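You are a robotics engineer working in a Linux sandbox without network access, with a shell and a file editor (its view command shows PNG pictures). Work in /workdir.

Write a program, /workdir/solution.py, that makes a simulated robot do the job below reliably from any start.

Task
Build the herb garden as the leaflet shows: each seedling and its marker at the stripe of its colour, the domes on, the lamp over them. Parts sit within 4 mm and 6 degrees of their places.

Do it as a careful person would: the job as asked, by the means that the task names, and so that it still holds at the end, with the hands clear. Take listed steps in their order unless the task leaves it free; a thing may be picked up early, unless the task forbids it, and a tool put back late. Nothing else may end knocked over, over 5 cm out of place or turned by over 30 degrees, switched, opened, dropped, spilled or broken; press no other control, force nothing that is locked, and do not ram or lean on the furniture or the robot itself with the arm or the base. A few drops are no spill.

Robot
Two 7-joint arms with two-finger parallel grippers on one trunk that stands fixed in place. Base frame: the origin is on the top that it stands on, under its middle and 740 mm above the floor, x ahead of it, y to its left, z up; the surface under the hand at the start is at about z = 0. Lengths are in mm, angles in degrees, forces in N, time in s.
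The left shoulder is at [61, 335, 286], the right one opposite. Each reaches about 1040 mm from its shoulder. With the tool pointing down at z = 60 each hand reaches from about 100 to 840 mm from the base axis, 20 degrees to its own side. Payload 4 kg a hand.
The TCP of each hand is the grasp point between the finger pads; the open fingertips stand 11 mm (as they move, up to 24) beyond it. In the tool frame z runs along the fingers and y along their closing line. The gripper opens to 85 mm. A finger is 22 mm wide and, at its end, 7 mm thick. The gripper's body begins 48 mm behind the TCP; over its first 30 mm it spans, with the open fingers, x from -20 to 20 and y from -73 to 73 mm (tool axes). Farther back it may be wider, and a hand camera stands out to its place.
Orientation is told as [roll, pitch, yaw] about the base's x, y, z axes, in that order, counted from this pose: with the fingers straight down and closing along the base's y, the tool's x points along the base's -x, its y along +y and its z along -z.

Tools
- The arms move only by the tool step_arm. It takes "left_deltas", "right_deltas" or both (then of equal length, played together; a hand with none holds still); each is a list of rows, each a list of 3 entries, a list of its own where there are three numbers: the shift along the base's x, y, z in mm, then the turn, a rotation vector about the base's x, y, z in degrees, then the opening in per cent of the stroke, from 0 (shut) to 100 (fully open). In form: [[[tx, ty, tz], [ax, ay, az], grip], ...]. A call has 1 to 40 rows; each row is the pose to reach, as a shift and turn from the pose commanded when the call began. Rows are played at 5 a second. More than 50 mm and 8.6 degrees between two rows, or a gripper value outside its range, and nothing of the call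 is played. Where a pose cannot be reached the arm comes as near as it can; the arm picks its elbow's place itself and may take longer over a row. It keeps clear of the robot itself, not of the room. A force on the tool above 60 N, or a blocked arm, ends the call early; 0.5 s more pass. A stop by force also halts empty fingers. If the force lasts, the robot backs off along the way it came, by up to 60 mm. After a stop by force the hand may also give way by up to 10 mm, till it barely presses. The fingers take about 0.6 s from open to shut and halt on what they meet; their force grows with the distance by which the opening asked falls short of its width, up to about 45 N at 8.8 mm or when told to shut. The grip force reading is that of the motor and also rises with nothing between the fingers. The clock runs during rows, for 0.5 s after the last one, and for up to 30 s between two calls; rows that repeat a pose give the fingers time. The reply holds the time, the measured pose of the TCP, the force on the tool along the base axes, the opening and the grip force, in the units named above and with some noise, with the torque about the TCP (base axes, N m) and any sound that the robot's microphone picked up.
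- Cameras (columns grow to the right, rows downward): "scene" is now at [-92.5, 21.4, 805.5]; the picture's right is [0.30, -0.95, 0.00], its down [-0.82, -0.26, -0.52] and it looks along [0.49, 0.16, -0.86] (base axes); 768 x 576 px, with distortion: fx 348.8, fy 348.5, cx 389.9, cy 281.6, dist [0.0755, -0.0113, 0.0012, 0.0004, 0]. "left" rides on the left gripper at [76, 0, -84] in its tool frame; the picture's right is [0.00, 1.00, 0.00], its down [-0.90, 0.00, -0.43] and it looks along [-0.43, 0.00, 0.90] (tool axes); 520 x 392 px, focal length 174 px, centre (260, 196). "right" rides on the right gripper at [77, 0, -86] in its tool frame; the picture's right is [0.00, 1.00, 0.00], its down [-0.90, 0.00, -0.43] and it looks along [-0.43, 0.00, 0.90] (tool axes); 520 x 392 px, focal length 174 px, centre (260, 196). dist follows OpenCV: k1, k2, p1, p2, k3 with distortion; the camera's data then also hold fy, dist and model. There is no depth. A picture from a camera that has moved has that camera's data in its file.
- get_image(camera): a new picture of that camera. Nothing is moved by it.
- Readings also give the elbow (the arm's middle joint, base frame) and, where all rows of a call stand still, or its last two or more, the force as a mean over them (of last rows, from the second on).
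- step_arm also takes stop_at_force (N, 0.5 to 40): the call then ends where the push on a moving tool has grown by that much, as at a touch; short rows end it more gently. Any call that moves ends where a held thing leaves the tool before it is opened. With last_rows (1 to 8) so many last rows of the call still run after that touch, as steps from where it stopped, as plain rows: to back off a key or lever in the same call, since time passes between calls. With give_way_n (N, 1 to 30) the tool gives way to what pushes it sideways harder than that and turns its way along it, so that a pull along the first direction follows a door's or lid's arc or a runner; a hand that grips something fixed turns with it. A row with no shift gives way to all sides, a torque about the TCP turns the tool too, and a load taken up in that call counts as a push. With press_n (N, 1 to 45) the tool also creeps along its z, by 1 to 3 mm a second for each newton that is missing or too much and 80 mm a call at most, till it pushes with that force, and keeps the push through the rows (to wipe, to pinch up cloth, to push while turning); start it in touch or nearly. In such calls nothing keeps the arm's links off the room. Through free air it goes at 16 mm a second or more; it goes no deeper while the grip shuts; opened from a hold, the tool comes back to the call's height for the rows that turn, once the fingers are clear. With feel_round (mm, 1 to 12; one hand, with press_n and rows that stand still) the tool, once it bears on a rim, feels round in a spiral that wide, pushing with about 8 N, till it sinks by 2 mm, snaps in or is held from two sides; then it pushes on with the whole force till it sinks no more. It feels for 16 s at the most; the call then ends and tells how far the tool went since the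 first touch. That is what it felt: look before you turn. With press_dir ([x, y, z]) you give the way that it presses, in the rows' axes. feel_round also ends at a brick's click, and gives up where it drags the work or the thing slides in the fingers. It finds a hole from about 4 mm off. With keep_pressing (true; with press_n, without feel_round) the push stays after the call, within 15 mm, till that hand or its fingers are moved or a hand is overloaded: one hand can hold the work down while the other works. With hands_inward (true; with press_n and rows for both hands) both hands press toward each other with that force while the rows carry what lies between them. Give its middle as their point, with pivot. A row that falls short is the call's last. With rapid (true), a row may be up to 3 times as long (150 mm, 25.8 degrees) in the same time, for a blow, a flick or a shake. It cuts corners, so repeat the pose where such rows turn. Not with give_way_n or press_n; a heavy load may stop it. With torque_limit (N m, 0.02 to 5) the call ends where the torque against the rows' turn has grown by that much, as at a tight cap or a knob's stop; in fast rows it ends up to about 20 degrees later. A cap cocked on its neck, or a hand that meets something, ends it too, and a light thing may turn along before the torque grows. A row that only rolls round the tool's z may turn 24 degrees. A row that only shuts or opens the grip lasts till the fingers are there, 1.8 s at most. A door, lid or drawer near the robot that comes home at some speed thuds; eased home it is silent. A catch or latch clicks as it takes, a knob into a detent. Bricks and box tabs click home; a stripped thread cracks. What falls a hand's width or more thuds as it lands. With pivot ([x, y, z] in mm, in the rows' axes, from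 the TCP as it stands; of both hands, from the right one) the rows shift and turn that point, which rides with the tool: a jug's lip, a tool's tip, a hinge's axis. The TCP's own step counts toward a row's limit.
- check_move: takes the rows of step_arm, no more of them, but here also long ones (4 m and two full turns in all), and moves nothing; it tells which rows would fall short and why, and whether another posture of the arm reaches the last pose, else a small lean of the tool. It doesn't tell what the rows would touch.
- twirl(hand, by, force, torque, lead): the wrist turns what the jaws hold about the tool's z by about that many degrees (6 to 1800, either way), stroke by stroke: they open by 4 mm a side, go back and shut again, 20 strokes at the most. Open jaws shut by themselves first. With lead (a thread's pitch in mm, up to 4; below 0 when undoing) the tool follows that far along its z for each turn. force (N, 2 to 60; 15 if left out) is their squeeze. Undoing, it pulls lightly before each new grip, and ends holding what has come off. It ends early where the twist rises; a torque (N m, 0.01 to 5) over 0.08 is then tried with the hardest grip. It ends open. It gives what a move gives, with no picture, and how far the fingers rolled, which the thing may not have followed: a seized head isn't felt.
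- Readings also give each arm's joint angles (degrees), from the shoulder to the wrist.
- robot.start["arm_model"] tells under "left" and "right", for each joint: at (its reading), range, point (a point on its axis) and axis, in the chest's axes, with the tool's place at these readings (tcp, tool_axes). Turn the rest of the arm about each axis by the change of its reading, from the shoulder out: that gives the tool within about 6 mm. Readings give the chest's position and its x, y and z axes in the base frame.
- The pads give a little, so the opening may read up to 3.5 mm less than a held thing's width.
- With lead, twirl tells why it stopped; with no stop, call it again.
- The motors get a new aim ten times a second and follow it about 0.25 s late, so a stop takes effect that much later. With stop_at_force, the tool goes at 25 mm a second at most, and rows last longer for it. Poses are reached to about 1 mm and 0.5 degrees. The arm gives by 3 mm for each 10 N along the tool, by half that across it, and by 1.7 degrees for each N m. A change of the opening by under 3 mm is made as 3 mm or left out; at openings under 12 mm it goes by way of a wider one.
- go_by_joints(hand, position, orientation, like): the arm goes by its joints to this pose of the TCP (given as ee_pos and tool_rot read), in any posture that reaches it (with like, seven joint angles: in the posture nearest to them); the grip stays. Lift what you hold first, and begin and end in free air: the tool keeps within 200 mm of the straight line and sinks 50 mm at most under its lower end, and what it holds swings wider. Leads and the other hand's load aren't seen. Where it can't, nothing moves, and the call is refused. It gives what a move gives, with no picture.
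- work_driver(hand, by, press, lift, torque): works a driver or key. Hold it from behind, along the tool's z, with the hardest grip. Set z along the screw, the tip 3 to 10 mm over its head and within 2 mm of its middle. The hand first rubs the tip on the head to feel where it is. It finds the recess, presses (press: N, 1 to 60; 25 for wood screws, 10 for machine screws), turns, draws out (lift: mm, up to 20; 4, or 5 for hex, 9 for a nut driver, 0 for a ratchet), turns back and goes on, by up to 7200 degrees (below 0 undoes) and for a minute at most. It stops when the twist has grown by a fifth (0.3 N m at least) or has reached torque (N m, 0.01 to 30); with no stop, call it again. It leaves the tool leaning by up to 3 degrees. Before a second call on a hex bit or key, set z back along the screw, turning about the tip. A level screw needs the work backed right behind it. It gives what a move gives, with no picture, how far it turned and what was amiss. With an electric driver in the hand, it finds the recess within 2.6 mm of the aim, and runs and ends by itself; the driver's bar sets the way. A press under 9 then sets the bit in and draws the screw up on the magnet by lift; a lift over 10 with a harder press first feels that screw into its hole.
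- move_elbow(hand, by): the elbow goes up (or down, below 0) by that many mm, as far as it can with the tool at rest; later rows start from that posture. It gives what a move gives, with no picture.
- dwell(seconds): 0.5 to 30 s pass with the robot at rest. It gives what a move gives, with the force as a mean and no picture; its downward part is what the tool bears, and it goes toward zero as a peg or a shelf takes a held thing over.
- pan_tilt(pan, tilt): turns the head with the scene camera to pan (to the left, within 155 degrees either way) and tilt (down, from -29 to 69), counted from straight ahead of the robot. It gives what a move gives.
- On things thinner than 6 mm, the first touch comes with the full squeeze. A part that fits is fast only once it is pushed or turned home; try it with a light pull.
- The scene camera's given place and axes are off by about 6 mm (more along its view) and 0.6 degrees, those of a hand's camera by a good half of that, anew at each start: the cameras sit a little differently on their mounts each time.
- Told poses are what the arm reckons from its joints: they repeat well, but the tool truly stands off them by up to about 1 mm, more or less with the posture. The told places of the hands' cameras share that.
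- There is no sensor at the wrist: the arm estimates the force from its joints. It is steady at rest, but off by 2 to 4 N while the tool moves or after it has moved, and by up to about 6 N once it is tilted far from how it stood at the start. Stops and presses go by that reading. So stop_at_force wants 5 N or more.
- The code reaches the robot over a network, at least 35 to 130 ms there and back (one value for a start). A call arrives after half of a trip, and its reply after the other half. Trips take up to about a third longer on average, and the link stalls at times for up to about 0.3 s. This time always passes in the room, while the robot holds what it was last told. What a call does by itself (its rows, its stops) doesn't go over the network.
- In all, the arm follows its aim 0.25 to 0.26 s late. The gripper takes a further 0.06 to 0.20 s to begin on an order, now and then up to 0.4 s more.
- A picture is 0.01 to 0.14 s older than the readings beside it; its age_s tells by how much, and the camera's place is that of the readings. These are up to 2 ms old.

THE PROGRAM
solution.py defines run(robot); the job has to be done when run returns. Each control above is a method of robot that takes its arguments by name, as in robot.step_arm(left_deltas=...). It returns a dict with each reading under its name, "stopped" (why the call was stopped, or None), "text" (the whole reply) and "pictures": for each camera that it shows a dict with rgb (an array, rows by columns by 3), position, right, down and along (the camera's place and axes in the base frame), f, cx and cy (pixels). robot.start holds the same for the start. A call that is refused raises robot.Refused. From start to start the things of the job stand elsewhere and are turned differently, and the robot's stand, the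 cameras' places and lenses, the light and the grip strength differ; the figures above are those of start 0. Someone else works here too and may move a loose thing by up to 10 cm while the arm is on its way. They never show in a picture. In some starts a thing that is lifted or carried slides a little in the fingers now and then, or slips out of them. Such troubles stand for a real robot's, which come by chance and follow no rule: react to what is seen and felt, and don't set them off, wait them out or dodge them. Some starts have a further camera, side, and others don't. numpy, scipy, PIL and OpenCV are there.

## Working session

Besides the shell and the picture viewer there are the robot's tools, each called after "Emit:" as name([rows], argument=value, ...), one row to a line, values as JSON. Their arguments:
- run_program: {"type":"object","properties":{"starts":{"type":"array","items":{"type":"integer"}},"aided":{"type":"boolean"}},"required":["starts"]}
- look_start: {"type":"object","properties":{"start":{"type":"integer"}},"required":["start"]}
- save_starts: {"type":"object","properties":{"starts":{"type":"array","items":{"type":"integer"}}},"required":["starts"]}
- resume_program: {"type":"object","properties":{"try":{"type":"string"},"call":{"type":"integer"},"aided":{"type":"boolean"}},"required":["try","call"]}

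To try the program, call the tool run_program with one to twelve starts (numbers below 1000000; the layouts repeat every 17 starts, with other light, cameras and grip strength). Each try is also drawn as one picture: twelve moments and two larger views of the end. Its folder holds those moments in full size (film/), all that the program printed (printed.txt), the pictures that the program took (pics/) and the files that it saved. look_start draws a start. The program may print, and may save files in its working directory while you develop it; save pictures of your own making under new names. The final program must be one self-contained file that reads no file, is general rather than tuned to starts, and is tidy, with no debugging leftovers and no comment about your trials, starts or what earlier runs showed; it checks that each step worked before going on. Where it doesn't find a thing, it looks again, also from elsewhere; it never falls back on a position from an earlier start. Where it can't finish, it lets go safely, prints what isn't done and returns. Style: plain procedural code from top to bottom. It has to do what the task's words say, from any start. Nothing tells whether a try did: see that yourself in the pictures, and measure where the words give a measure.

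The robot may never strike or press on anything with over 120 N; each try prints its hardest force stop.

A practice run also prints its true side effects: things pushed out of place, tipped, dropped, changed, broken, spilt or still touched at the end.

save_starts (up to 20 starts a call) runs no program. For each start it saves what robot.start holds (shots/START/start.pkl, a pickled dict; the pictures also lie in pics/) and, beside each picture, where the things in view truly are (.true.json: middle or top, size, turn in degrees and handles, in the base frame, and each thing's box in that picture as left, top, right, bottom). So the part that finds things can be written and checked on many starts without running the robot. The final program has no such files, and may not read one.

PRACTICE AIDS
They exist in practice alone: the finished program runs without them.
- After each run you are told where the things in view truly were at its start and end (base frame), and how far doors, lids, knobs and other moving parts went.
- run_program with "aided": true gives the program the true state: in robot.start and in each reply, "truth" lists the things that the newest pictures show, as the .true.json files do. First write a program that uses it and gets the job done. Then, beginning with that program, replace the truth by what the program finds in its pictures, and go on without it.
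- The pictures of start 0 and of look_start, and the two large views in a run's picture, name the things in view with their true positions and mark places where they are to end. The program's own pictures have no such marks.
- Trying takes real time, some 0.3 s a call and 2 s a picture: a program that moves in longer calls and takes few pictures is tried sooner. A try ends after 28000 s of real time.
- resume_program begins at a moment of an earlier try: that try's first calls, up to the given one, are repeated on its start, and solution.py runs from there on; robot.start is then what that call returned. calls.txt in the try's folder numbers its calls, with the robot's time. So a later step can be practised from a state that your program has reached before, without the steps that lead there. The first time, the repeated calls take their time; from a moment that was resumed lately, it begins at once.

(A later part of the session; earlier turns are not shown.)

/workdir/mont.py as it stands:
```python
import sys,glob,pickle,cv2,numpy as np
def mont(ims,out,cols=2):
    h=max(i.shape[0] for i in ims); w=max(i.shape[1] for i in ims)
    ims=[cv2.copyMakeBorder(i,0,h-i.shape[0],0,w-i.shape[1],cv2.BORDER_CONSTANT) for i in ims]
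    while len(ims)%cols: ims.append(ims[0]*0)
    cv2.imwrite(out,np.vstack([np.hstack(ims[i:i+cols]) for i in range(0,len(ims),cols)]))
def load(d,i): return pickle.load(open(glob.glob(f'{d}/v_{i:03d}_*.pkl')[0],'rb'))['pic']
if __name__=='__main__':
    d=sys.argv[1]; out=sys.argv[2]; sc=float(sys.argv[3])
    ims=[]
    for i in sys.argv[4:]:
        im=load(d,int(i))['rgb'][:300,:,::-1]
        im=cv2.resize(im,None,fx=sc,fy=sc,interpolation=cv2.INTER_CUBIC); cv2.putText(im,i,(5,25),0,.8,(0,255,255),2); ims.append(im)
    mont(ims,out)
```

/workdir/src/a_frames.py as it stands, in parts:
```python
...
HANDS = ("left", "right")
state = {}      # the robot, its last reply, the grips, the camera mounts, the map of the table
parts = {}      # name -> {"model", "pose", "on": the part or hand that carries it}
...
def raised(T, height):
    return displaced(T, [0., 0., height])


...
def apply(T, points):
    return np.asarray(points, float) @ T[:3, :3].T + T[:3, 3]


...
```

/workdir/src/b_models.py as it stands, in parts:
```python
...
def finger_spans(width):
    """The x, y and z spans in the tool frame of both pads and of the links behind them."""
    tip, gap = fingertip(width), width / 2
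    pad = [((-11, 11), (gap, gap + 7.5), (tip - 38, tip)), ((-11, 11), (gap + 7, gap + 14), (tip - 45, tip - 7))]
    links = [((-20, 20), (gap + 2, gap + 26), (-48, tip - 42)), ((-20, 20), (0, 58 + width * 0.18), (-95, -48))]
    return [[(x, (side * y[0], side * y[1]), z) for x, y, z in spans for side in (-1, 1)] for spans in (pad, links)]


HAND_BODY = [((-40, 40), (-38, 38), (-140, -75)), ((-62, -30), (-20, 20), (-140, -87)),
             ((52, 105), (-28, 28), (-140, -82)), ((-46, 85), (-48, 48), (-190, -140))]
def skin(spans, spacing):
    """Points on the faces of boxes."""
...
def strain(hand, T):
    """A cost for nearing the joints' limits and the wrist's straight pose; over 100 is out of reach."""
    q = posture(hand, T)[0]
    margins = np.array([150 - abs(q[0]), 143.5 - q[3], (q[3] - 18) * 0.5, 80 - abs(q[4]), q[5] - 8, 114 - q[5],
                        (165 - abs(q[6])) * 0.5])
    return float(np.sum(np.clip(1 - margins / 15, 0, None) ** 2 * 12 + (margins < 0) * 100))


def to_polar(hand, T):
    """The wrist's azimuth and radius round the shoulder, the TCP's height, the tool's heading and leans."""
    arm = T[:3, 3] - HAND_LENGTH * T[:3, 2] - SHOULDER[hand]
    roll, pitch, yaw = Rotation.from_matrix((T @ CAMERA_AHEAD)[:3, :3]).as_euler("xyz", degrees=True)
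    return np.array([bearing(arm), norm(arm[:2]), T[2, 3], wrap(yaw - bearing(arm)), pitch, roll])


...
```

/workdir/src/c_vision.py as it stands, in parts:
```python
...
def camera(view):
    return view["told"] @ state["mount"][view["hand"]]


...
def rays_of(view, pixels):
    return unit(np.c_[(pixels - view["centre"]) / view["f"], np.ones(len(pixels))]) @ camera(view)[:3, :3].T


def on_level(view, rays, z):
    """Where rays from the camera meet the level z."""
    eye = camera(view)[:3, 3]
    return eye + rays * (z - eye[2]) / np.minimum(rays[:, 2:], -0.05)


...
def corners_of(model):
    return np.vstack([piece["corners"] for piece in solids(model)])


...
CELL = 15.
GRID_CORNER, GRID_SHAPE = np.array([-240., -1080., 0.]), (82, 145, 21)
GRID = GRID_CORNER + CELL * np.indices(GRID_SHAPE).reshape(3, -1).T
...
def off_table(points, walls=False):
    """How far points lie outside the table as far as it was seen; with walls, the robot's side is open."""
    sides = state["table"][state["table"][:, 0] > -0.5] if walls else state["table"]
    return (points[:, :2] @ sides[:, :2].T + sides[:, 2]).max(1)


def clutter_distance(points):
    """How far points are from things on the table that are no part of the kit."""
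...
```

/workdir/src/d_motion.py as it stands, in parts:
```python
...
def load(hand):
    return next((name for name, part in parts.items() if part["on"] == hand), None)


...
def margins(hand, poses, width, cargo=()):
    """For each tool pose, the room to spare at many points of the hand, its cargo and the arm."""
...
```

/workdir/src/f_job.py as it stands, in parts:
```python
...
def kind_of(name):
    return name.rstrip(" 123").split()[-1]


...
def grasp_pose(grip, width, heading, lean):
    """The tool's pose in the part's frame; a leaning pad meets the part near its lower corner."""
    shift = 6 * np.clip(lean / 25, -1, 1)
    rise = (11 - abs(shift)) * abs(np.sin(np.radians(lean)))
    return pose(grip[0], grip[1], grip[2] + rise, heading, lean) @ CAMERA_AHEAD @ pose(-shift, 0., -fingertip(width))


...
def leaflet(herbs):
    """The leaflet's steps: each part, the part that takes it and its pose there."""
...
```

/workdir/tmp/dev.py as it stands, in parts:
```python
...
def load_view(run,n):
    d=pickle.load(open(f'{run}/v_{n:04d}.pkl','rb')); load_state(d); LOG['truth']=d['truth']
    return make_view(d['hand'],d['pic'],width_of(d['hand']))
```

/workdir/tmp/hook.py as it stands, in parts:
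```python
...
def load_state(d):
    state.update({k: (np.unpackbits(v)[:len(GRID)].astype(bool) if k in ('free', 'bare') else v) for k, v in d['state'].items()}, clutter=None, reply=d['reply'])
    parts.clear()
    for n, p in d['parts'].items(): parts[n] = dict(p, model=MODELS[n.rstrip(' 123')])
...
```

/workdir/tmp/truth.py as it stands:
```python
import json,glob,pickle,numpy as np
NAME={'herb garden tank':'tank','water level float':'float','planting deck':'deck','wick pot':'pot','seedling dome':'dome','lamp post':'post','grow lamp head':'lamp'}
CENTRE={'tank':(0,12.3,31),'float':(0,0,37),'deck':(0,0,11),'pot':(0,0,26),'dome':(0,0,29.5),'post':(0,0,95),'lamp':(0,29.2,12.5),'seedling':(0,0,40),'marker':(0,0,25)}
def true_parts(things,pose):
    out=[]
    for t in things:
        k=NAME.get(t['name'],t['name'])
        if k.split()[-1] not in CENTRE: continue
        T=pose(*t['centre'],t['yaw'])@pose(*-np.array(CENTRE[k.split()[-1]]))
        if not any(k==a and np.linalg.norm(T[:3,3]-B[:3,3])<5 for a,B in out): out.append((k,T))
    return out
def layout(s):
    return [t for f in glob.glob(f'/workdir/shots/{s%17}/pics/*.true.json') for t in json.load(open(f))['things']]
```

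```bash
cd /workdir && cat tmp/dev.py && cat tmp/t2.py && cat tmp/t3.py && ls runs runs/009_start4 | head -80
```

```text
import sys,glob,pickle,time; sys.path[:0]=['/workdir','/workdir/tmp']
exec(''.join(open(f).read() for f in sorted(glob.glob('/workdir/src/*.py'))))
exec(open('/workdir/tmp/hook.py').read()); RESUME=None
from truth import *
from mont import mont
def overlay(view,sc=1.7,names=None):
    im=cv2.resize(view['image'][:,:,::-1].astype(np.uint8),None,fx=sc,fy=sc,interpolation=cv2.INTER_CUBIC)
    for n in (parts if names is None else names):
        p=parts[n]; P,_=visible_edges(view,p['model'],p['pose'],all_but(n))
        for u in project(view,apply(p['pose'],P)): cv2.circle(im,(int((u[0]+.5)*sc),int((u[1]+.5)*sc)),0 if sc<2.5 else 1,(0,255,0),-1)
    return im
def load_view(run,n):
    d=pickle.load(open(f'{run}/v_{n:04d}.pkl','rb')); load_state(d); LOG['truth']=d['truth']
    return make_view(d['hand'],d['pic'],width_of(d['hand']))
exec(open('/workdir/tmp/dev.py').read())
class R: pass
import os
def prep(f):
    c=f+'/state.pkl'
    if not os.path.exists(c):
        d=pickle.load(open(f+'/survey.pkl','rb')); r=R(); r.start=dict(d['start'],pictures=d['pics']); begin(r)
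        views=[make_view(v['hand'],v['pic'],v['width']) for v in d['views']]
        def sfa():
            for v in views: carve(v)
            return views
        globals()['survey_from_above']=sfa; globals()['look_at']=lambda *a,**k: None
        _survey()
        for h in HANDS: state['tool'][h]=from_polar(h,[0,330,330,0,0,0])
        pickle.dump(snap_state(),open(c,'wb'))
    load_state(pickle.load(open(c,'rb')))
def why(hand,T,width):
    pads, links = finger_spans(width); n=np.cumsum([len(skin(pads,8)),len(skin(links,14)),len(skin(HAND_BODY,20))])
    m=margins(hand,[raised(T,h) for h in(0,6,30,60)],width)
    return f"{to_polar(hand,T).round().astype(int).tolist()} st{strain(hand,T):.0f} "+' '.join(f'{g[0].min():.1f}/{g[1:].min():.1f}' for g in np.split(m,n,axis=1))
def explain(name,seat,leans=(0,15,-15,30,-30)):
    h=GRIPS[kind_of(name)]
    for hand in HANDS:
      for grip in h['grips']:
        for heading in h['headings'][:4]:
          for lean in leans:
            g=grasp_pose(grip,h['width'],heading,lean); T=parts[name]['pose']@g
            if strain(hand,T)<200: print(hand,grip,heading,lean,why(hand,T,h['width']+PICK_GAP),' -> ',why(hand,seat@g,h['width']+RELEASE_GAP))
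if __name__=='__main__':
    prep(sys.argv[1])
    for name,host,seat in leaflet(list(HERBS)):
        if name in sys.argv[2:]: print(name); explain(name,parts[host]['pose']@seat)
        parts[name].update(on=host,pose=parts[host]['pose']@seat)
exec(open('/workdir/tmp/t2.py').read().split("if __name__")[0])
for f in sys.argv[1:]:
    prep(f); print(f)
    for name,host,seat in leaflet(list(HERBS)):
        choose_grasp(name,parts[name]['pose'],parts[host]['pose']@seat)
        parts[name].update(on=host,pose=parts[host]['pose']@seat)
runs:
002_start1
003_start1
004_start1
005_start1
006_start1
007_start1
008_start0
008_start3
008_start5
009_start4
010_start4

runs/009_start4:
calls.txt
film
film.png
pics
printed.txt
s_basil_marker.pkl
s_basil_seedling.pkl
s_chives_seedling.pkl
s_deck.pkl
s_float.pkl
s_pot_1.pkl
s_pot_2.pkl
s_pot_3.pkl
s_thyme_seedling.pkl
solution.py
v_0003.pkl
v_0004.pkl
v_0006.pkl
v_0008.pkl
v_0010.pkl
v_0012.pkl
v_0014.pkl
v_0016.pkl
v_0018.pkl
v_0020.pkl
v_0022.pkl
v_0025.pkl
v_0027.pkl
v_0029.pkl
v_0031.pkl
v_0034.pkl
v_0042.pkl
v_0045.pkl
v_0054.pkl
v_0056.pkl
v_0059.pkl
v_0068.pkl
v_0071.pkl
v_0081.pkl
v_0084.pkl
v_0087.pkl
v_0095.pkl
v_0098.pkl
v_0107.pkl
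v_0109.pkl
v_0112.pkl
v_0120.pkl
v_0123.pkl
v_0132.pkl
v_0134.pkl
v_0137.pkl
v_0146.pkl
v_0149.pkl
v_0155.pkl
v_0157.pkl
v_0160.pkl
v_0168.pkl
v_0171.pkl
v_0180.pkl
v_0182.pkl
v_0185.pkl
v_0193.pkl
v_0196.pkl
v_0205.pkl
v_0207.pkl
v_0210.pkl
```

```bash
cd /workdir && cut -c1-200 runs/010_start4/printed.txt | head -70; ls start0/pics; ls runs/009_start4/film | head -30
```

```text
x+ [0.3, 0.0, 0.0, 0.0, 0.0, 0.0] [-0.4, 0.2, -0.1, 0.0, 0.0, -0.3] [1.0, -1.4, -0.5] None
x+ [0.3, 0.0, 0.0, 0.0, 0.0, 0.0] [0.4, 0.1, -0.1, 0.0, 0.0, 0.1] [1.6, -1.3, -0.7] None
x+ [0.3, 0.0, 0.0, 0.0, 0.0, 0.0] [-0.3, -0.1, 0.1, 0.0, 0.0, 0.2] [1.6, -1.1, -0.8] None
x+ [0.3, 0.0, 0.0, 0.0, 0.0, 0.0] [0.1, -0.1, 0.0, 0.0, 0.0, 0.2] [1.1, -1.3, -1.0] None
x+ [0.3, 0.0, 0.0, 0.0, 0.0, 0.0] [-0.2, -0.2, 0.0, 0.0, 0.0, 0.2] [1.2, -1.3, -0.8] None
x+ [0.3, 0.0, 0.0, 0.0, 0.0, 0.0] [-0.5, -0.2, 0.0, 0.0, 0.0, 0.2] [1.2, -1.4, -0.9] None
x- [-0.3, 0.0, 0.0, 0.0, 0.0, 0.0] [-0.2, -0.2, 0.0, 0.0, 0.0, 0.2] [1.2, -1.3, -0.8] None
x- [-0.3, 0.0, 0.0, 0.0, 0.0, 0.0] [0.0, -0.2, 0.0, 0.0, 0.0, 0.2] [1.2, -1.4, -0.8] None
x- [-0.3, 0.0, 0.0, 0.0, 0.0, 0.0] [0.4, -0.2, 0.0, 0.0, 0.0, 0.2] [1.2, -1.4, -0.8] None
x- [-0.3, 0.0, 0.0, 0.0, 0.0, 0.0] [-0.4, -0.2, 0.0, 0.0, 0.0, 0.2] [1.2, -1.1, -0.5] None
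x- [-0.3, 0.0, 0.0, 0.0, 0.0, 0.0] [0.0, -0.2, 0.0, 0.0, 0.0, 0.2] [1.2, -1.2, -0.6] None
x- [-0.3, 0.0, 0.0, 0.0, 0.0, 0.0] [0.3, -0.1, -0.1, 0.0, 0.0, 0.2] [1.1, -1.2, -0.6] None
rz [0.0, 0.0, 0.0, 0.0, 0.0, 0.15] [0.3, -0.2, -0.1, 0.0, 0.0, 0.0] [1.2, -1.2, -0.6] None
rz [0.0, 0.0, 0.0, 0.0, 0.0, 0.15] [0.3, -0.2, 0.0, 0.0, 0.0, -0.1] [1.1, -1.1, -0.5] None
rz [0.0, 0.0, 0.0, 0.0, 0.0, 0.15] [0.3, -0.1, -0.1, 0.0, 0.0, -0.3] [1.1, -1.1, -0.6] None
rz [0.0, 0.0, 0.0, 0.0, 0.0, 0.15] [0.3, -0.2, -0.1, 0.0, 0.0, 0.1] [1.2, -0.6, -0.4] None
rz [0.0, 0.0, 0.0, 0.0, 0.0, 0.15] [0.3, -0.2, -0.1, 0.0, 0.0, -0.1] [1.1, -0.6, -0.5] None
rz [0.0, 0.0, 0.0, 0.0, 0.0, 0.15] [0.3, -0.2, -0.1, 0.0, 0.0, -0.2] [1.2, -0.5, -0.4] None
rand [0.25, -0.26, 0.0, 0.0, 0.0, -0.9] [0.1, 0.2, -0.1, 0.0, 0.0, 0.2] [1.2, -0.3, -0.1] None
rand [1.03, 0.47, 0.0, 0.0, 0.0, 0.0] [0.2, -0.2, -0.2, 0.0, 0.0, 0.2] [0.9, 0.2, 0.0] None
rand [-2.35, 0.51, 0.0, 0.0, 0.0, 0.0] [-0.6, -0.6, 0.7, 0.0, 0.0, 0.2] [0.7, 0.1, 0.4] None
rand [3.68, 1.17, 0.0, 0.0, 0.0, 0.0] [-0.3, 0.6, 0.2, 0.0, 0.0, 0.1] [0.7, 0.4, 0.3] None
rand [-4.02, -4.43, 0.0, 0.0, 0.0, 0.0] [0.7, -0.1, 0.4, 0.0, 0.0, 0.1] [0.6, -0.1, -0.6] None
rand [0.16, 2.61, 0.0, 0.0, 0.0, 0.0] [-0.0, -0.0, 0.2, 0.0, 0.0, 0.2] [0.7, -0.4, -0.9] None
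rand [-3.4, -0.52, 0.0, 0.0, 0.0, 0.0] [0.2, 0.4, 0.2, 0.0, 0.0, 0.1] [0.6, -0.3, -0.5] None
rand [2.16, -1.03, 0.0, 0.0, 0.0, 0.0] [-0.3, 0.6, 0.1, 0.0, 0.0, 0.2] [0.6, -0.2, -0.6] None
slow [1.4, 0.83, 0.0, 0.0, 0.0, 0.0] [0.6, 0.5, 0.0, 0.0, 0.0, 0.2] [-0.1, -0.1, -0.5] None
slow [1.91, 2.72, 0.0, 0.0, 0.0, 0.0] [0.4, 0.3, -0.1, 0.0, 0.0, 0.2] [-0.1, 0.3, -0.7] None
slow [-1.08, 0.65, 0.0, 0.0, 0.0, 0.0] [0.3, -0.5, -0.1, 0.0, 0.0, 0.2] [0.1, 0.4, -0.9] None
slow [-1.07, -2.03, 0.0, 0.0, 0.0, 0.0] [0.4, -0.1, -0.2, 0.0, 0.0, 0.2] [0.1, 0.1, 0.0] None
slow [3.14, -0.51, 0.0, 0.0, 0.0, 0.0] [-0.7, -0.3, -0.3, 0.0, 0.0, 0.2] [0.0, 0.5, 0.1] None
slow [-3.29, -2.03, 0.0, 0.0, 0.0, 0.0] [0.5, 0.1, 0.0, 0.0, 0.0, 0.2] [0.3, -0.4, 0.1] None
slow [0.57, 2.28, 0.0, 0.0, 0.0, 0.0] [-0.2, 0.4, -0.4, 0.0, 0.0, 0.2] [0.5, -0.4, -0.6] None
slow [-1.1, -0.86, 0.0, 0.0, 0.0, 0.0] [-0.3, 0.3, -0.5, 0.0, 0.0, 0.1] [0.8, -0.2, -0.6] None
desc [1.7, 1.5, 0.0, 0.0, 0.0, 0.0] [0.3, -0.0, 0.0, 0.0, 0.0, 0.2] [1.1, 0.3, -0.3] None
desc [0.75, -0.37, 0.0, 0.0, 0.0, 0.0] [-0.2, -0.1, -0.1, 0.0, 0.0, 0.2] [0.2, -0.9, -0.2] None
desc [-1.74, -0.97, 0.0, 0.0, 0.0, 0.0] [0.2, -0.2, 0.2, 0.0, 0.0, 0.2] [-0.3, -0.9, 0.4] None
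desc [2.88, 3.25, 0.0, 0.0, 0.0, 0.0] [0.4, -0.5, -0.5, 0.0, 0.0, 0.2] [1.2, -0.5, 0.5] None
desc [-4.09, 0.04, 0.0, 0.0, 0.0, 0.0] [0.0, -0.3, 0.5, 0.0, 0.0, 0.2] [-0.3, -0.7, -0.9] None
desc [5.21, -1.47, 0.0, 0.0, 0.0, 0.0] [0.0, 0.1, -0.1, 0.0, 0.0, 0.2] [0.3, -0.3, 0.3] None
desc [-2.16, -2.19, 0.0, 0.0, 0.0, 0.0] [0.1, -0.0, -0.1, 0.0, 0.0, 0.1] [-0.1, 0.3, -0.3] None
desc [2.39, 4.55, 0.0, 0.0, 0.0, 0.0] [0.2, -0.5, -0.2, 0.0, 0.0, 0.2] [-0.2, 0.2, -0.2] None
hop [0.69, -1.29, 0.0, 0.0, 0.0, 0.0] [-0.3, -0.6, -0.3, 0.0, 0.0, 0.2] [0.4, 0.4, -0.8] None
hop [-2.89, -5.05, 0.0, 0.0, 0.0, 0.0] [0.0, -0.3, -0.1, 0.0, 0.0, 0.1] [0.3, -0.8, 0.0] None
hop [-0.72, 3.73, 0.0, 0.0, 0.0, 0.0] [0.2, -0.1, 0.4, 0.0, 0.0, 0.2] [1.0, -1.5, 0.1] None
hop [-2.57, -0.52, 0.0, 0.0, 0.0, 0.0] [0.1, -0.7, 0.0, 0.0, 0.0, 0.1] [1.0, -1.1, 0.0] None
hop [3.44, 0.6, 0.0, 0.0, 0.0, 0.0] [-0.1, -0.1, -0.1, 0.0, 0.0, 0.2] [1.2, -0.7, -0.3] None
hop [-3.23, -2.72, 0.0, 0.0, 0.0, 0.0] [0.4, -0.1, -0.5, 0.0, 0.0, 0.2] [1.2, 0.1, -0.3] None
hop [1.5, -1.02, 0.0, 0.0, 0.0, 0.0] [-0.3, -0.1, -0.1, 0.0, 0.0, 0.2] [0.5, 0.6, 0.1] None
hop [4.35, 1.35, 0.0, 0.0, 0.0, 0.0] [-0.5, -0.6, -0.2, 0.0, 0.0, 0.2] [1.0, -0.4, -0.3] None
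dith [-2.82, 0.47, 0.0, 0.0, 0.0, 0.0] [-0.4, 0.1, 0.5, 0.0, 0.0, 0.2] [0.9, -0.5, -0.2] None
dith [2.51, 3.16, 0.0, 0.0, 0.0, 0.0] [-0.0, -0.0, -0.3, 0.0, 0.0, 0.2] [0.2, -0.3, -0.6] None
dith [-1.9, -7.05, 0.0, 0.0, 0.0, 0.0] [-0.3, 0.3, -0.4, 0.0, 0.0, 0.2] [-0.1, 0.0, -1.1] None
dith [-1.16, 5.77, 0.0, 0.0, 0.0, 0.0] [-0.2, -0.6, 0.0, 0.0, 0.0, 0.2] [0.2, -0.6, -0.8] None
dith [1.9, -2.6, 0.0, 0.0, 0.0, 0.0] [-0.1, 0.5, 0.3, 0.0, 0.0, 0.2] [-0.1, -0.5, -0.7] None
dith [1.64, -1.41, 0.0, 0.0, 0.0, 0.0] [-0.1, 0.3, -0.2, 0.0, 0.0, 0.2] [-0.2, 0.6, -0.2] None
dith [-4.97, 4.51, 0.0, 0.0, 0.0, 0.0] [-0.6, -0.0, -0.1, 0.0, 0.0, 0.2] [0.4, 0.3, 0.3] None
dith [1.42, 2.13, 0.0, 0.0, 0.0, 0.0] [-0.2, -0.2, 0.3, 0.0, 0.0, 0.2] [-0.1, -0.6, -1.2] None
twist [0.28, -5.27, 0.0, 0.0, 0.0, 0.0] [-0.0, -0.3, -0.4, 0.1, 0.1, 0.2] [0.4, -0.5, -0.2] None
twist [-1.13, -0.92, 0.0, 0.0, 0.0, 0.0] [0.1, 0.1, -0.2, 0.0, 0.1, 0.1] [-0.5, 0.1, -0.6] None
twist [-1.8, 3.44, 0.0, 0.0, 0.0, 0.0] [-0.1, -0.2, 0.0, 0.0, 0.0, 0.2] [0.3, -0.7, -0.2] None
twist [3.72, 1.33, 0.0, 0.0, 0.0, 0.0] [-0.0, -0.3, -0.1, 0.0, 0.1, 0.2] [-0.5, -1.2, -0.6] None
twist [-2.67, 0.79, 0.0, 0.0, 0.0, 0.0] [0.1, -0.2, 0.0, 0.0, 0.1, -0.0] [0.2, -1.6, -0.6] None
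twist [0.93, -0.23, 0.0, 0.0, 0.0, 0.0] [0.2, -0.0, 0.1, 0.0, 0.1, -0.0] [0.1, -0.9, -0.8] None
twist [-0.29, -4.62, 0.0, 0.0, 0.0, 0.0] [-0.4, 0.3, -0.5, 0.1, 0.2, 0.1] [0.7, -0.6, 0.4] None
twist [1.37, 3.53, 0.0, 0.0, 0.0, 0.0] [0.6, -0.7, -0.1, 0.0, 0.1, 0.1] [0.6, -1.4, -0.6] None
up [-0.5, -2.06, 10.0, 0.0, 0.0, 0.0] [0.1, -0.3, 0.2, -0.1, 0.0, -0.0] [-0.1, -0.7, -1.0] None
down [0.0, 0.0, -2.0, 0.0, 0.0, 0.0] [0.3, 0.0, -0.2, 0.0, 0.1, 0.1] [0.1, -0.3, -0.9] None
down [0.0, 0.0, -2.0, 0.0, 0.0, 0.0] [0.0, 0.0, -0.4, 0.0, 0.1, 0.1] [-0.4, 0.2, -1.5] None
down [0.0, 0.0, -2.0, 0.0, 0.0, 0.0] [-0.1, 0.1, -0.3, 0.0, 0.1, 0.1] [0.2, 0.3, -1.4] None
000_left.json
000_left.png
000_right.json
000_right.png
000_scene.json
000_scene.png
00_0s.png
01_19s.png
02_59s.png
03_86s.png
04_105s.png
05_125s.png
06_168s.png
07_197s.png
08_236s.png
09_279s.png
10_327s.png
11_381s.png
```

View /workdir/start0/pics/000_scene.png

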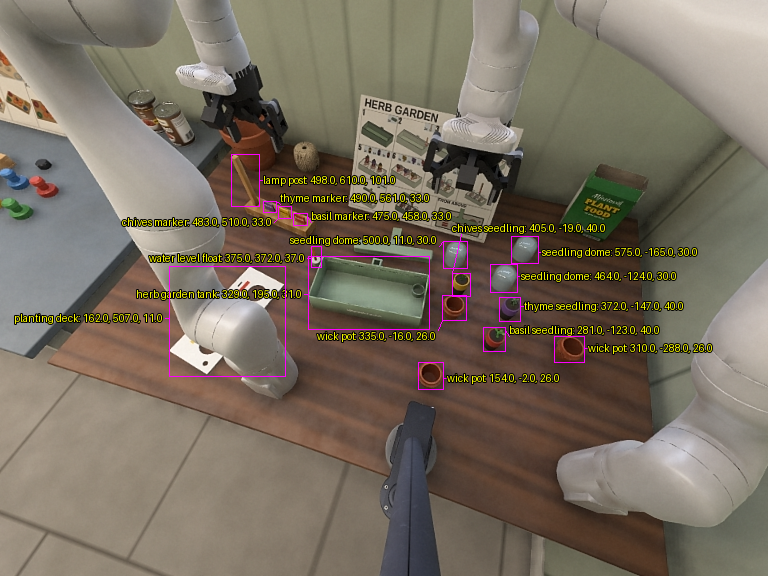

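```bash
cd /workdir && cat > tmp/t4.py <<'EOF'
exec(open('/workdir/tmp/dev.py').read())
def why(hand,T,width):
    pads, links = finger_spans(width); n=np.cumsum([len(skin(pads,8)),len(skin(links,14)),len(skin(HAND_BODY,20))])
    m=margins(hand,[raised(T,h) for h in(0,6,30,60)],width)
    return f"{to_polar(hand,T).round().astype(int).tolist()} st{strain(hand,T):.0f} "+' '.join(f'{g[0].min():.1f}/{g[1:].min():.1f}' for g in np.split(m,n,axis=1))
def explain(name,seat,leans=(0,15,-15,30,-30)):
    for hand in HANDS:
      for grip,width,headings in GRIPS[kind_of(name)]:
        for heading in list(headings)[:4]:
          for lean in leans:
            g=grasp_pose(grip,width,heading,lean); T=parts[name]['pose']@g
            if strain(hand,T)<200: print(hand,grip,heading,lean,why(hand,T,width+PICK_GAP),' -> ',why(hand,seat@g,width+RELEASE_GAP))
if __name__=='__main__':
    d=pickle.load(open(sys.argv[1],'rb')); load_state(d)
    for name,host,seat in leaflet(d['herbs']):
        if name in sys.argv[2:]: print(name); explain(name,parts[host]['pose']@seat)
EOF
python3 tmp/t4.py runs/009_start4/s_basil_marker.pkl "basil marker"; cat tmp/truth.py; tail -5 runs/009_start4/printed.txt | cut -c1-200
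```

```text
basil marker
left (0, 0, 29) 0 0 [-22, 486, 61, -66, 0, 0] st0 5.0/8.0 -10.5/-10.5 -16.5/-16.5 -30.5/-31.2  ->  [-51, 342, 89, -39, 0, 0] st0 6.9/9.7 6.1/7.4 50.2/161.0 162.1/160.5
left (0, 0, 29) 0 15 [-30, 525, 63, -58, 15, 0] st0 5.0/8.0 -10.5/-10.5 -16.5/-16.5 -64.9/-64.4  ->  [-58, 410, 91, -32, 15, 0] st0 6.9/9.4 6.2/8.1 29.3/35.3 141.9/140.9
left (0, 0, 29) 0 -15 [-12, 458, 63, -76, -15, 0] st0 5.0/8.0 -8.7/-8.3 -16.5/-16.5 5.2/-7.4  ->  [-40, 283, 91, -50, -15, 0] st3 6.9/10.0 6.0/8.1 44.5/50.5 165.7/163.8
left (0, 0, 29) 0 30 [-37, 571, 63, -51, 30, 0] st0 5.0/8.0 -10.5/-10.5 -16.5/-16.5 -63.6/-71.8  ->  [-63, 479, 91, -27, 30, 0] st0 6.9/9.5 8.3/9.5 11.9/13.2 118.8/118.6
left (0, 0, 29) 0 -30 [-2, 445, 63, -86, -30, 0] st0 5.0/8.0 4.9/5.2 -2.1/-13.9 12.4/11.8  ->  [-25, 240, 91, -64, -30, 0] st267 6.9/9.9 8.3/9.6 42.4/48.4 179.5/175.1
left (0, 0, 29) 180 0 [-22, 486, 61, 114, 0, 0] st0 5.0/8.0 -10.5/-10.5 -16.5/-16.5 -30.5/-31.2  ->  [-51, 342, 89, 141, 0, 0] st0 6.9/9.7 6.1/7.4 50.2/161.0 162.1/160.5
left (0, 0, 29) 180 15 [-12, 458, 63, 104, 15, 0] st0 5.0/8.0 -8.7/-8.3 -5.7/-16.3 5.2/-7.4  ->  [-40, 283, 91, 130, 15, 0] st3 6.9/10.0 6.0/8.1 44.5/50.5 165.7/163.8
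left (0, 0, 29) 180 -15 [-30, 525, 63, 122, -15, 0] st0 5.0/8.0 -10.5/-10.5 -16.5/-16.5 -64.9/-64.4  ->  [-58, 410, 91, 148, -15, 0] st6 6.9/9.4 6.2/8.1 39.4/45.4 141.9/140.9
left (0, 0, 29) 180 30 [-2, 445, 63, 94, 30, 0] st0 5.0/8.0 4.9/5.2 -6.7/-6.7 12.4/11.8  ->  [-25, 240, 91, 116, 30, 0] st260 6.9/9.9 8.3/9.6 42.4/48.4 179.5/175.1
left (0, 0, 29) 180 -30 [-37, 571, 63, 129, -30, 0] st1 5.0/8.0 -10.5/-10.5 -16.5/-16.5 -63.6/-71.8  ->  [-63, 479, 91, 153, -30, 0] st10 6.9/9.5 8.3/9.5 22.4/27.8 118.8/118.6
right (0, 0, 29) 0 0 [47, 658, 61, -135, 0, 0] st0 5.0/8.0 -10.5/-10.5 -16.5/-16.5 -30.5/-31.2  ->  [61, 451, 89, -151, 0, 0] st3 6.9/9.7 6.1/7.4 50.2/161.0 127.4/126.5
right (0, 0, 29) 0 15 [41, 603, 63, -129, 15, 0] st0 5.0/8.0 -10.5/-10.5 -16.5/-16.5 -64.9/-64.4  ->  [55, 381, 91, -145, 15, 0] st0 6.9/9.4 6.2/8.1 29.3/35.3 153.1/152.7
right (0, 0, 29) 0 -15 [51, 719, 63, -139, -15, 0] st10 5.0/8.0 -8.7/-8.3 -16.5/-16.5 5.2/-7.4  ->  [66, 525, 91, -155, -15, 0] st8 6.9/10.0 6.0/8.1 44.5/50.5 106.1/105.9
right (0, 0, 29) 0 30 [35, 557, 63, -123, 30, 0] st0 5.0/8.0 -10.5/-10.5 -16.5/-16.5 -63.6/-71.8  ->  [47, 319, 91, -137, 30, 0] st149 6.9/9.5 8.3/9.5 11.9/13.2 160.1/160.2
right (0, 0, 29) 180 0 [47, 658, 61, 45, 0, 0] st0 5.0/8.0 -10.5/-10.5 -16.5/-16.5 -30.5/-31.2  ->  [61, 451, 89, 29, 0, 0] st0 6.9/9.7 6.1/7.4 50.2/161.0 127.4/126.5
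right (0, 0, 29) 180 15 [51, 719, 63, 41, 15, 0] st9 5.0/8.0 -8.7/-8.3 -5.7/-16.3 5.2/-7.4  ->  [66, 525, 91, 25, 15, 0] st0 6.9/10.0 6.0/8.1 44.5/50.5 106.1/105.9
right (0, 0, 29) 180 -15 [41, 603, 63, 51, -15, 0] st0 5.0/8.0 -10.5/-10.5 -16.5/-16.5 -64.9/-64.4  ->  [55, 381, 91, 35, -15, 0] st0 6.9/9.4 6.2/8.1 39.4/45.4 153.1/152.7
right (0, 0, 29) 180 -30 [35, 557, 63, 57, -30, 0] st0 5.0/8.0 -10.5/-10.5 -16.5/-16.5 -63.6/-71.8  ->  [47, 319, 91, 43, -30, 0] st149 6.9/9.5 8.3/9.5 22.4/27.8 160.1/160.2
import json,glob,pickle,numpy as np
NAME={'herb garden tank':'tank','water level float':'float','planting deck':'deck','wick pot':'pot','seedling dome':'dome','lamp post':'post','grow lamp head':'lamp'}
CENTRE={'tank':(0,12.3,31),'float':(0,0,37),'deck':(0,0,11),'pot':(0,0,26),'dome':(0,0,29.5),'post':(0,0,95),'lamp':(0,29.2,12.5),'seedling':(0,0,40),'marker':(0,0,25)}
def true_parts(things,pose):
    out=[]
    for t in things:
        k=NAME.get(t['name'],t['name'])
        if k.split()[-1] not in CENTRE: continue
        T=pose(*t['centre'],t['yaw'])@pose(*-np.array(CENTRE[k.split()[-1]]))
        if not any(k==a and np.linalg.norm(T[:3,3]-B[:3,3])<5 for a,B in out): out.append((k,T))
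    return out
def layout(s):
    return [t for f in glob.glob(f'/workdir/shots/{s%17}/pics/*.true.json') for t in json.load(open(f))['things']]
  #231 step l t378 n2 [360.3, 439.4, 330.0] [0.0, -0.1, 110.0] F[0.8, 0.4, 0.3] w67.3 q[-19, 2, 1, 101, 0, 78, 90] 
  #232 step r t379 n2 [331.9, -94.1, 151.6] [-0.5, 0.2, -104.5] F[-0.2, -0.4, -2.7] w58.5 q[32, 20, -10, 116, 4, 45, 31] 
  #233 step r t381 n7 [332.0, -93.9, 222.3] [-0.5, 0.2, -104.5] F[0.2, 0.5, -2.5] w58.5 q[31, 13, -11, 108, 2, 58, 32] 
Not done: the basil marker and all steps after it.
== end t 381 wall 627
```

View /workdir/runs/009_start4/film.png

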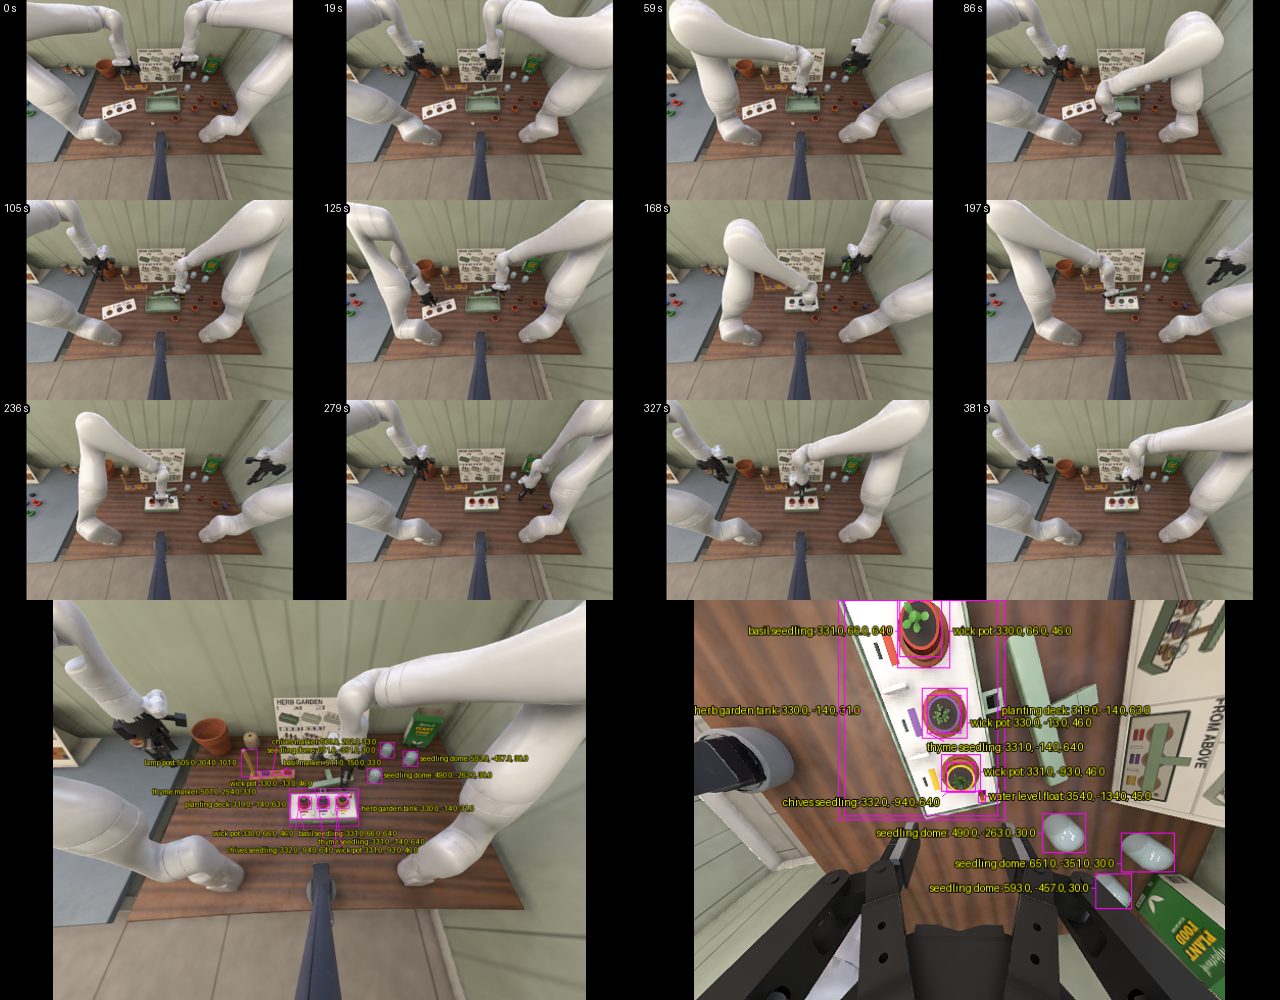

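```bash
cd /workdir && cat tmp/tmap.py; cat > tmp/t5.py <<'EOF'
exec(open('/workdir/tmp/dev.py').read())
def draw_map(sc=6):
    clutter_distance(np.zeros((1,3)))
    h=(state['clutter']<0).sum(2)*CELL
    im=cv2.applyColorMap(np.clip(h/315*255,0,255).astype(np.uint8),cv2.COLORMAP_JET); im[h==0]=(255,255,255)
    off=(off_table(GRID)>0).reshape(GRID_SHAPE)[:,:,0]; im[off]=(160,160,160)
    im=cv2.resize(im,None,fx=sc,fy=sc,interpolation=cv2.INTER_NEAREST)
    for n,p in parts.items():
        P=apply(p['pose'],corners_of(p['model']))[:,:2]; q=((P-GRID_CORNER[:2])/CELL+.5)*sc
        cv2.polylines(im,[cv2.convexHull(q[:,::-1].astype(np.int32))],True,(0,0,0),1)
    return np.ascontiguousarray(im[::-1,::-1])
if __name__=='__main__':
    load_state(pickle.load(open(sys.argv[1],'rb'))); cv2.imwrite('tmp/map.png',draw_map(7))
EOF
python3 tmp/t5.py runs/009_start4/s_basil_marker.pkl
```

```text
exec(open('/workdir/tmp/tsurvey.py').read().split("if __name__")[0])
def draw_map():
    clutter_distance(np.zeros((1,3)))
    f=(state['clutter']<0); h=f.sum(2)
    im=np.zeros(h.shape+(3,),np.uint8); im[(off_table(GRID).reshape(GRID_SHAPE)[:,:,0]<0)]=(60,60,60)
    im[h>0]=cv2.applyColorMap((h*12).astype(np.uint8),cv2.COLORMAP_JET)[h>0]
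    im=cv2.resize(im,None,fx=6,fy=6,interpolation=cv2.INTER_NEAREST)
    for n,p in parts.items():
        for pc in solids(p['model']):
            P=(apply(p['pose'],pc['corners'])[:,:2]-GRID_CORNER[:2])/CELL*6+3
            cv2.polylines(im,[cv2.convexHull(P[:,::-1].astype(np.int32))],True,(255,255,255))
    return im[::-1,::-1].copy()
if __name__=='__main__':
  out=[]
  for f in sys.argv[1:]:
    s=int(f.split('start')[1].split('/')[0]); d=pickle.load(open(f+'/survey.pkl','rb'))
    setup(d); views=[make_view(v['hand'],v['pic'],v['width']) for v in d['views']]
    for v in views: carve(v)
    take_stock(views); adjust(views,2.); calibrate(views)

    for v in views: carve(v)
    out.append(draw_map())
  mont(out,'tmp/a.png')
```

View /workdir/tmp/map.png

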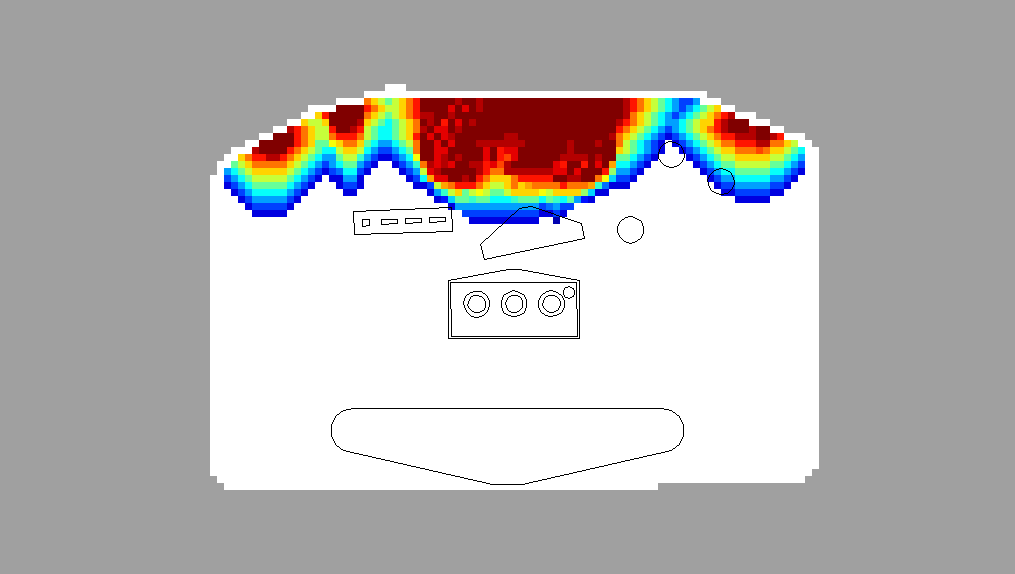

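```bash
cd /workdir && cat > tmp/t6.py <<'EOF'
exec(open('/workdir/tmp/dev.py').read())
ims=[]
for n in (3,4,6,8,10,12,14,16,18):
    v=load_view('runs/009_start4',n); im=v['image'][:,:,::-1].astype(np.uint8).copy()
    cv2.putText(im,f"{n} {v['hand']} {camera(v)[:3,3].round().tolist()}",(5,15),0,.5,(0,255,255),1); ims.append(im)
mont(ims,'tmp/a.png')
EOF
python3 tmp/t6.py; cat mont.py
```

```text
import sys,glob,pickle,cv2,numpy as np
def mont(ims,out,cols=2):
    h=max(i.shape[0] for i in ims); w=max(i.shape[1] for i in ims)
    ims=[cv2.copyMakeBorder(i,0,h-i.shape[0],0,w-i.shape[1],cv2.BORDER_CONSTANT) for i in ims]
    while len(ims)%cols: ims.append(ims[0]*0)
    cv2.imwrite(out,np.vstack([np.hstack(ims[i:i+cols]) for i in range(0,len(ims),cols)]))
def load(d,i): return pickle.load(open(glob.glob(f'{d}/v_{i:03d}_*.pkl')[0],'rb'))['pic']
if __name__=='__main__':
    d=sys.argv[1]; out=sys.argv[2]; sc=float(sys.argv[3])
    ims=[]
    for i in sys.argv[4:]:
        im=load(d,int(i))['rgb'][:300,:,::-1]
        im=cv2.resize(im,None,fx=sc,fy=sc,interpolation=cv2.INTER_CUBIC); cv2.putText(im,i,(5,25),0,.8,(0,255,255),2); ims.append(im)
    mont(ims,out)
```

View /workdir/tmp/a.png

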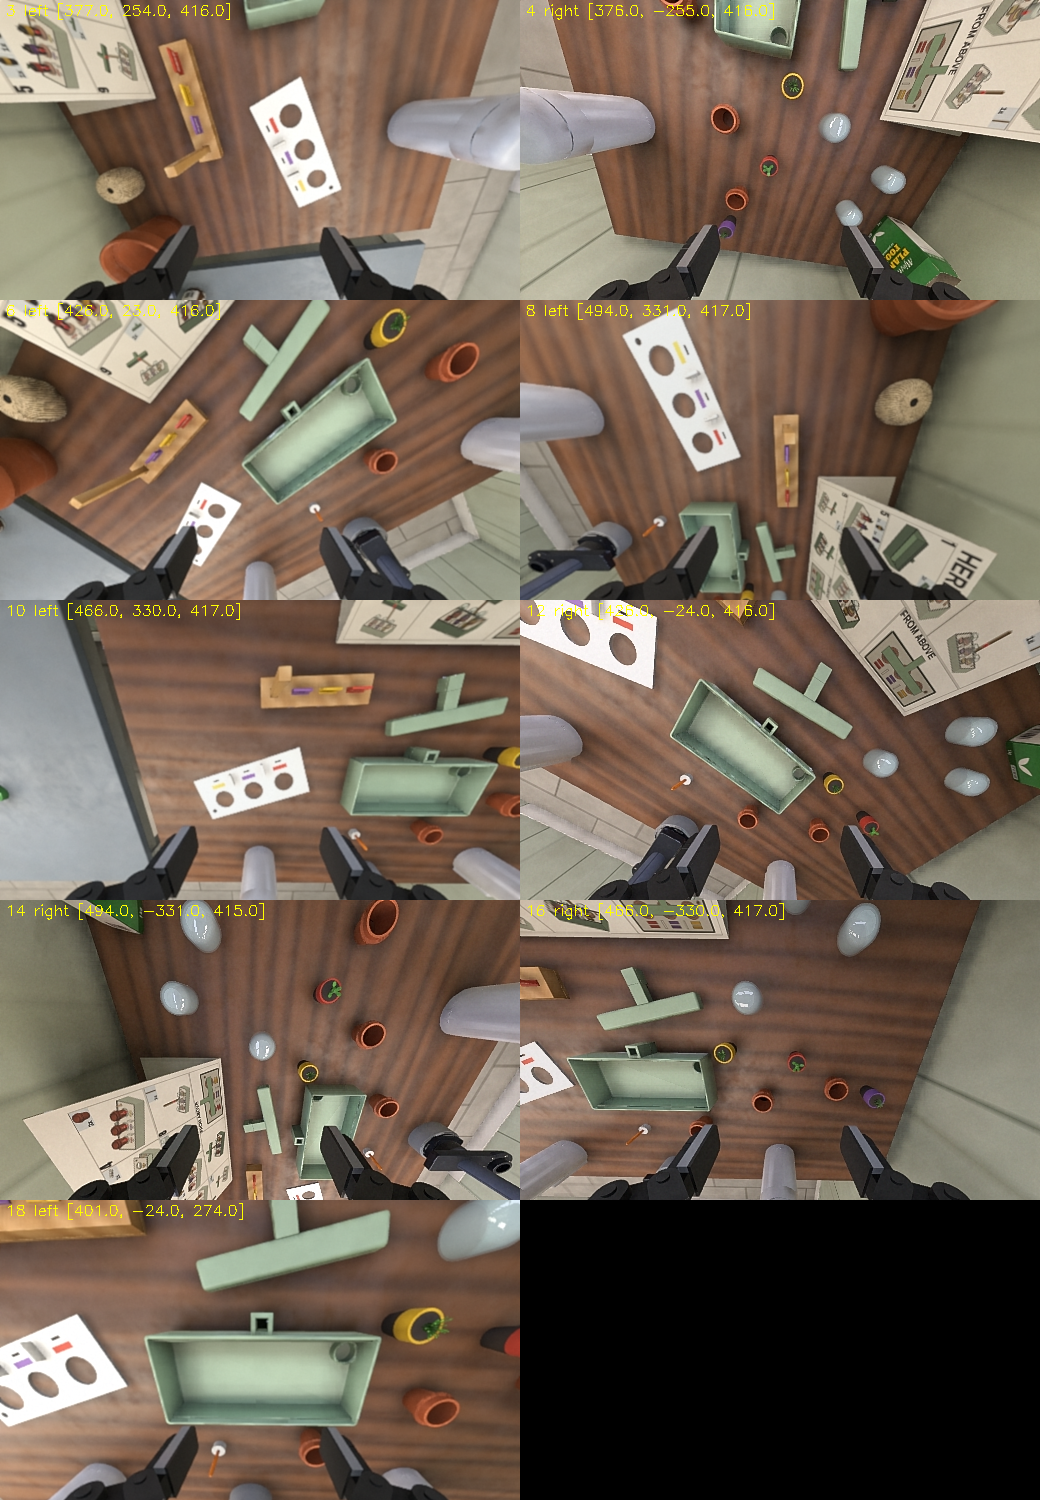

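```bash
cd /workdir && cat > tmp/t6.py <<'EOF'
exec(open('/workdir/tmp/dev.py').read())
for n,bot,topp,back in ((8,(302,178),(476,256),(375,176)),(14,(222,160),(23,220),(140,158))):
    v=load_view('runs/009_start4',n); eye=camera(v)[:3,3]
    B=on_level(v,rays_of(v,np.array([bot,back],float)),0.); r=rays_of(v,np.array([topp],float))[0]
    print(B.round(), (eye+r*(B[0,1]-eye[1])/r[1]).round())
print(state['table'].round(2))
EOF
python3 tmp/t6.py; python3 - <<'EOF'
import json,glob
for s in range(17):
    seen={}
    for f in glob.glob(f'/workdir/shots/{s}/pics/*.true.json'):
        for t in json.load(open(f))['things']: seen[(t['name'],round(t['centre'][0]/8),round(t['centre'][1]/8))]=t
    ts=list(seen.values())
    far=sorted(ts,key=lambda t:-t['centre'][0])[:3]
    print(s,[(t['name'][-8:],[round(c) for c in t['centre'][:2]]) for t in far], [(t['name'][-6:],[round(c) for c in t['centre'][:2]],round(t['yaw'])) for t in ts if t['name'] in('herb garden tank','grow lamp head')])
EOF
```

```text
[[601. 181.   0.]
 [785. 186.  -0.]] [743. 181. 266.]
[[ 583. -226.    0.]
 [ 779. -231.    0.]] [ 748. -226.  257.]
[[-1.0000e+00  0.0000e+00 -6.0000e+01]
 [-7.1000e-01  7.1000e-01 -4.6669e+02]
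 [ 0.0000e+00  1.0000e+00 -6.3000e+02]
 [ 1.0000e+00 -2.0000e-02 -7.8955e+02]
 [-1.0000e+00 -5.0000e-02 -7.4200e+01]
 [-7.1000e-01 -7.1000e-01 -4.6669e+02]
 [ 0.0000e+00 -1.0000e+00 -6.6000e+02]
 [-4.5000e-01 -8.9000e-01 -5.8361e+02]
 [ 7.1000e-01 -7.1000e-01 -9.3338e+02]
 [ 9.2000e-01 -3.9000e-01 -8.8238e+02]
 [ 1.0000e+00 -0.0000e+00 -7.9500e+02]
 [ 9.6000e-01  2.6000e-01 -8.3408e+02]
 [ 8.8000e-01  4.8000e-01 -8.5954e+02]
 [ 4.5000e-01  8.9000e-01 -8.3182e+02]
 [ 7.1000e-01  7.1000e-01 -8.8035e+02]]
0 [('ing dome', [575, -165]), ('ing dome', [500, 11]), ('amp post', [498, 610])] [('n tank', [329, 195], -85)]
1 [('wick pot', [586, -346]), ('wick pot', [554, -464]), ('el float', [487, 355])] [('n tank', [264, -56], -104)]
2 [('amp post', [566, 480]), ('ing dome', [551, -216]), ('e marker', [543, 436])] [('n tank', [190, 157], 169)]
3 [('ing dome', [535, -552]), ('ing dome', [519, -715]), ('amp post', [484, 194])] [('n tank', [300, -220], 67)]
4 [('ing dome', [651, -351]), ('ing dome', [593, -457]), ('l marker', [511, 150])] [('n tank', [327, -23], -90)]
5 [('ing dome', [472, -373]), ('wick pot', [360, -471]), ('ing dome', [356, -232])] [('n tank', [237, -30], -82)]
6 [('ing dome', [529, -682]), ('ing dome', [504, -332]), ('l marker', [503, 22])] [('n tank', [345, -222], -89)]
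7 [('el float', [653, 473]), ('ing dome', [548, -183]), ('ing dome', [483, -25])] [('n tank', [251, 202], 64)]
8 [('ing dome', [552, -261]), ('ing dome', [499, -129]), ('seedling', [440, -401])] [('n tank', [332, 80], -90)]
9 [('wick pot', [576, -578]), ('el float', [558, 4]), ('ing dome', [522, -368])] [('n tank', [311, -183], -95)]
10 [('l marker', [527, 449]), ('ing dome', [515, -28]), ('s marker', [507, 497])] [('n tank', [331, 173], -94), ('p head', [506, 232], -86)]
11 [('ing dome', [478, 14]), ('ing dome', [470, -153]), ('el float', [441, 357])] [('n tank', [223, 226], -95)]
12 [('ing dome', [532, -245]), ('ing dome', [522, -65]), ('l marker', [508, 379])] [('n tank', [338, 203], -85)]
13 [('el float', [613, 478]), ('ing dome', [570, -249]), ('wick pot', [518, -404])] [('n tank', [296, 95], -97)]
14 [('wick pot', [627, -463]), ('ing dome', [456, -376]), ('amp post', [445, 317])] [('n tank', [291, -133], -89)]
15 [('el float', [556, 310]), ('ing dome', [513, -75]), ('ing dome', [481, -276])] [('n tank', [308, 84], -93)]
16 [('wick pot', [598, -509]), ('ing dome', [574, -682]), ('ing dome', [535, -374])] [('n tank', [290, -194], -80), ('p head', [475, -134], -92)]
```

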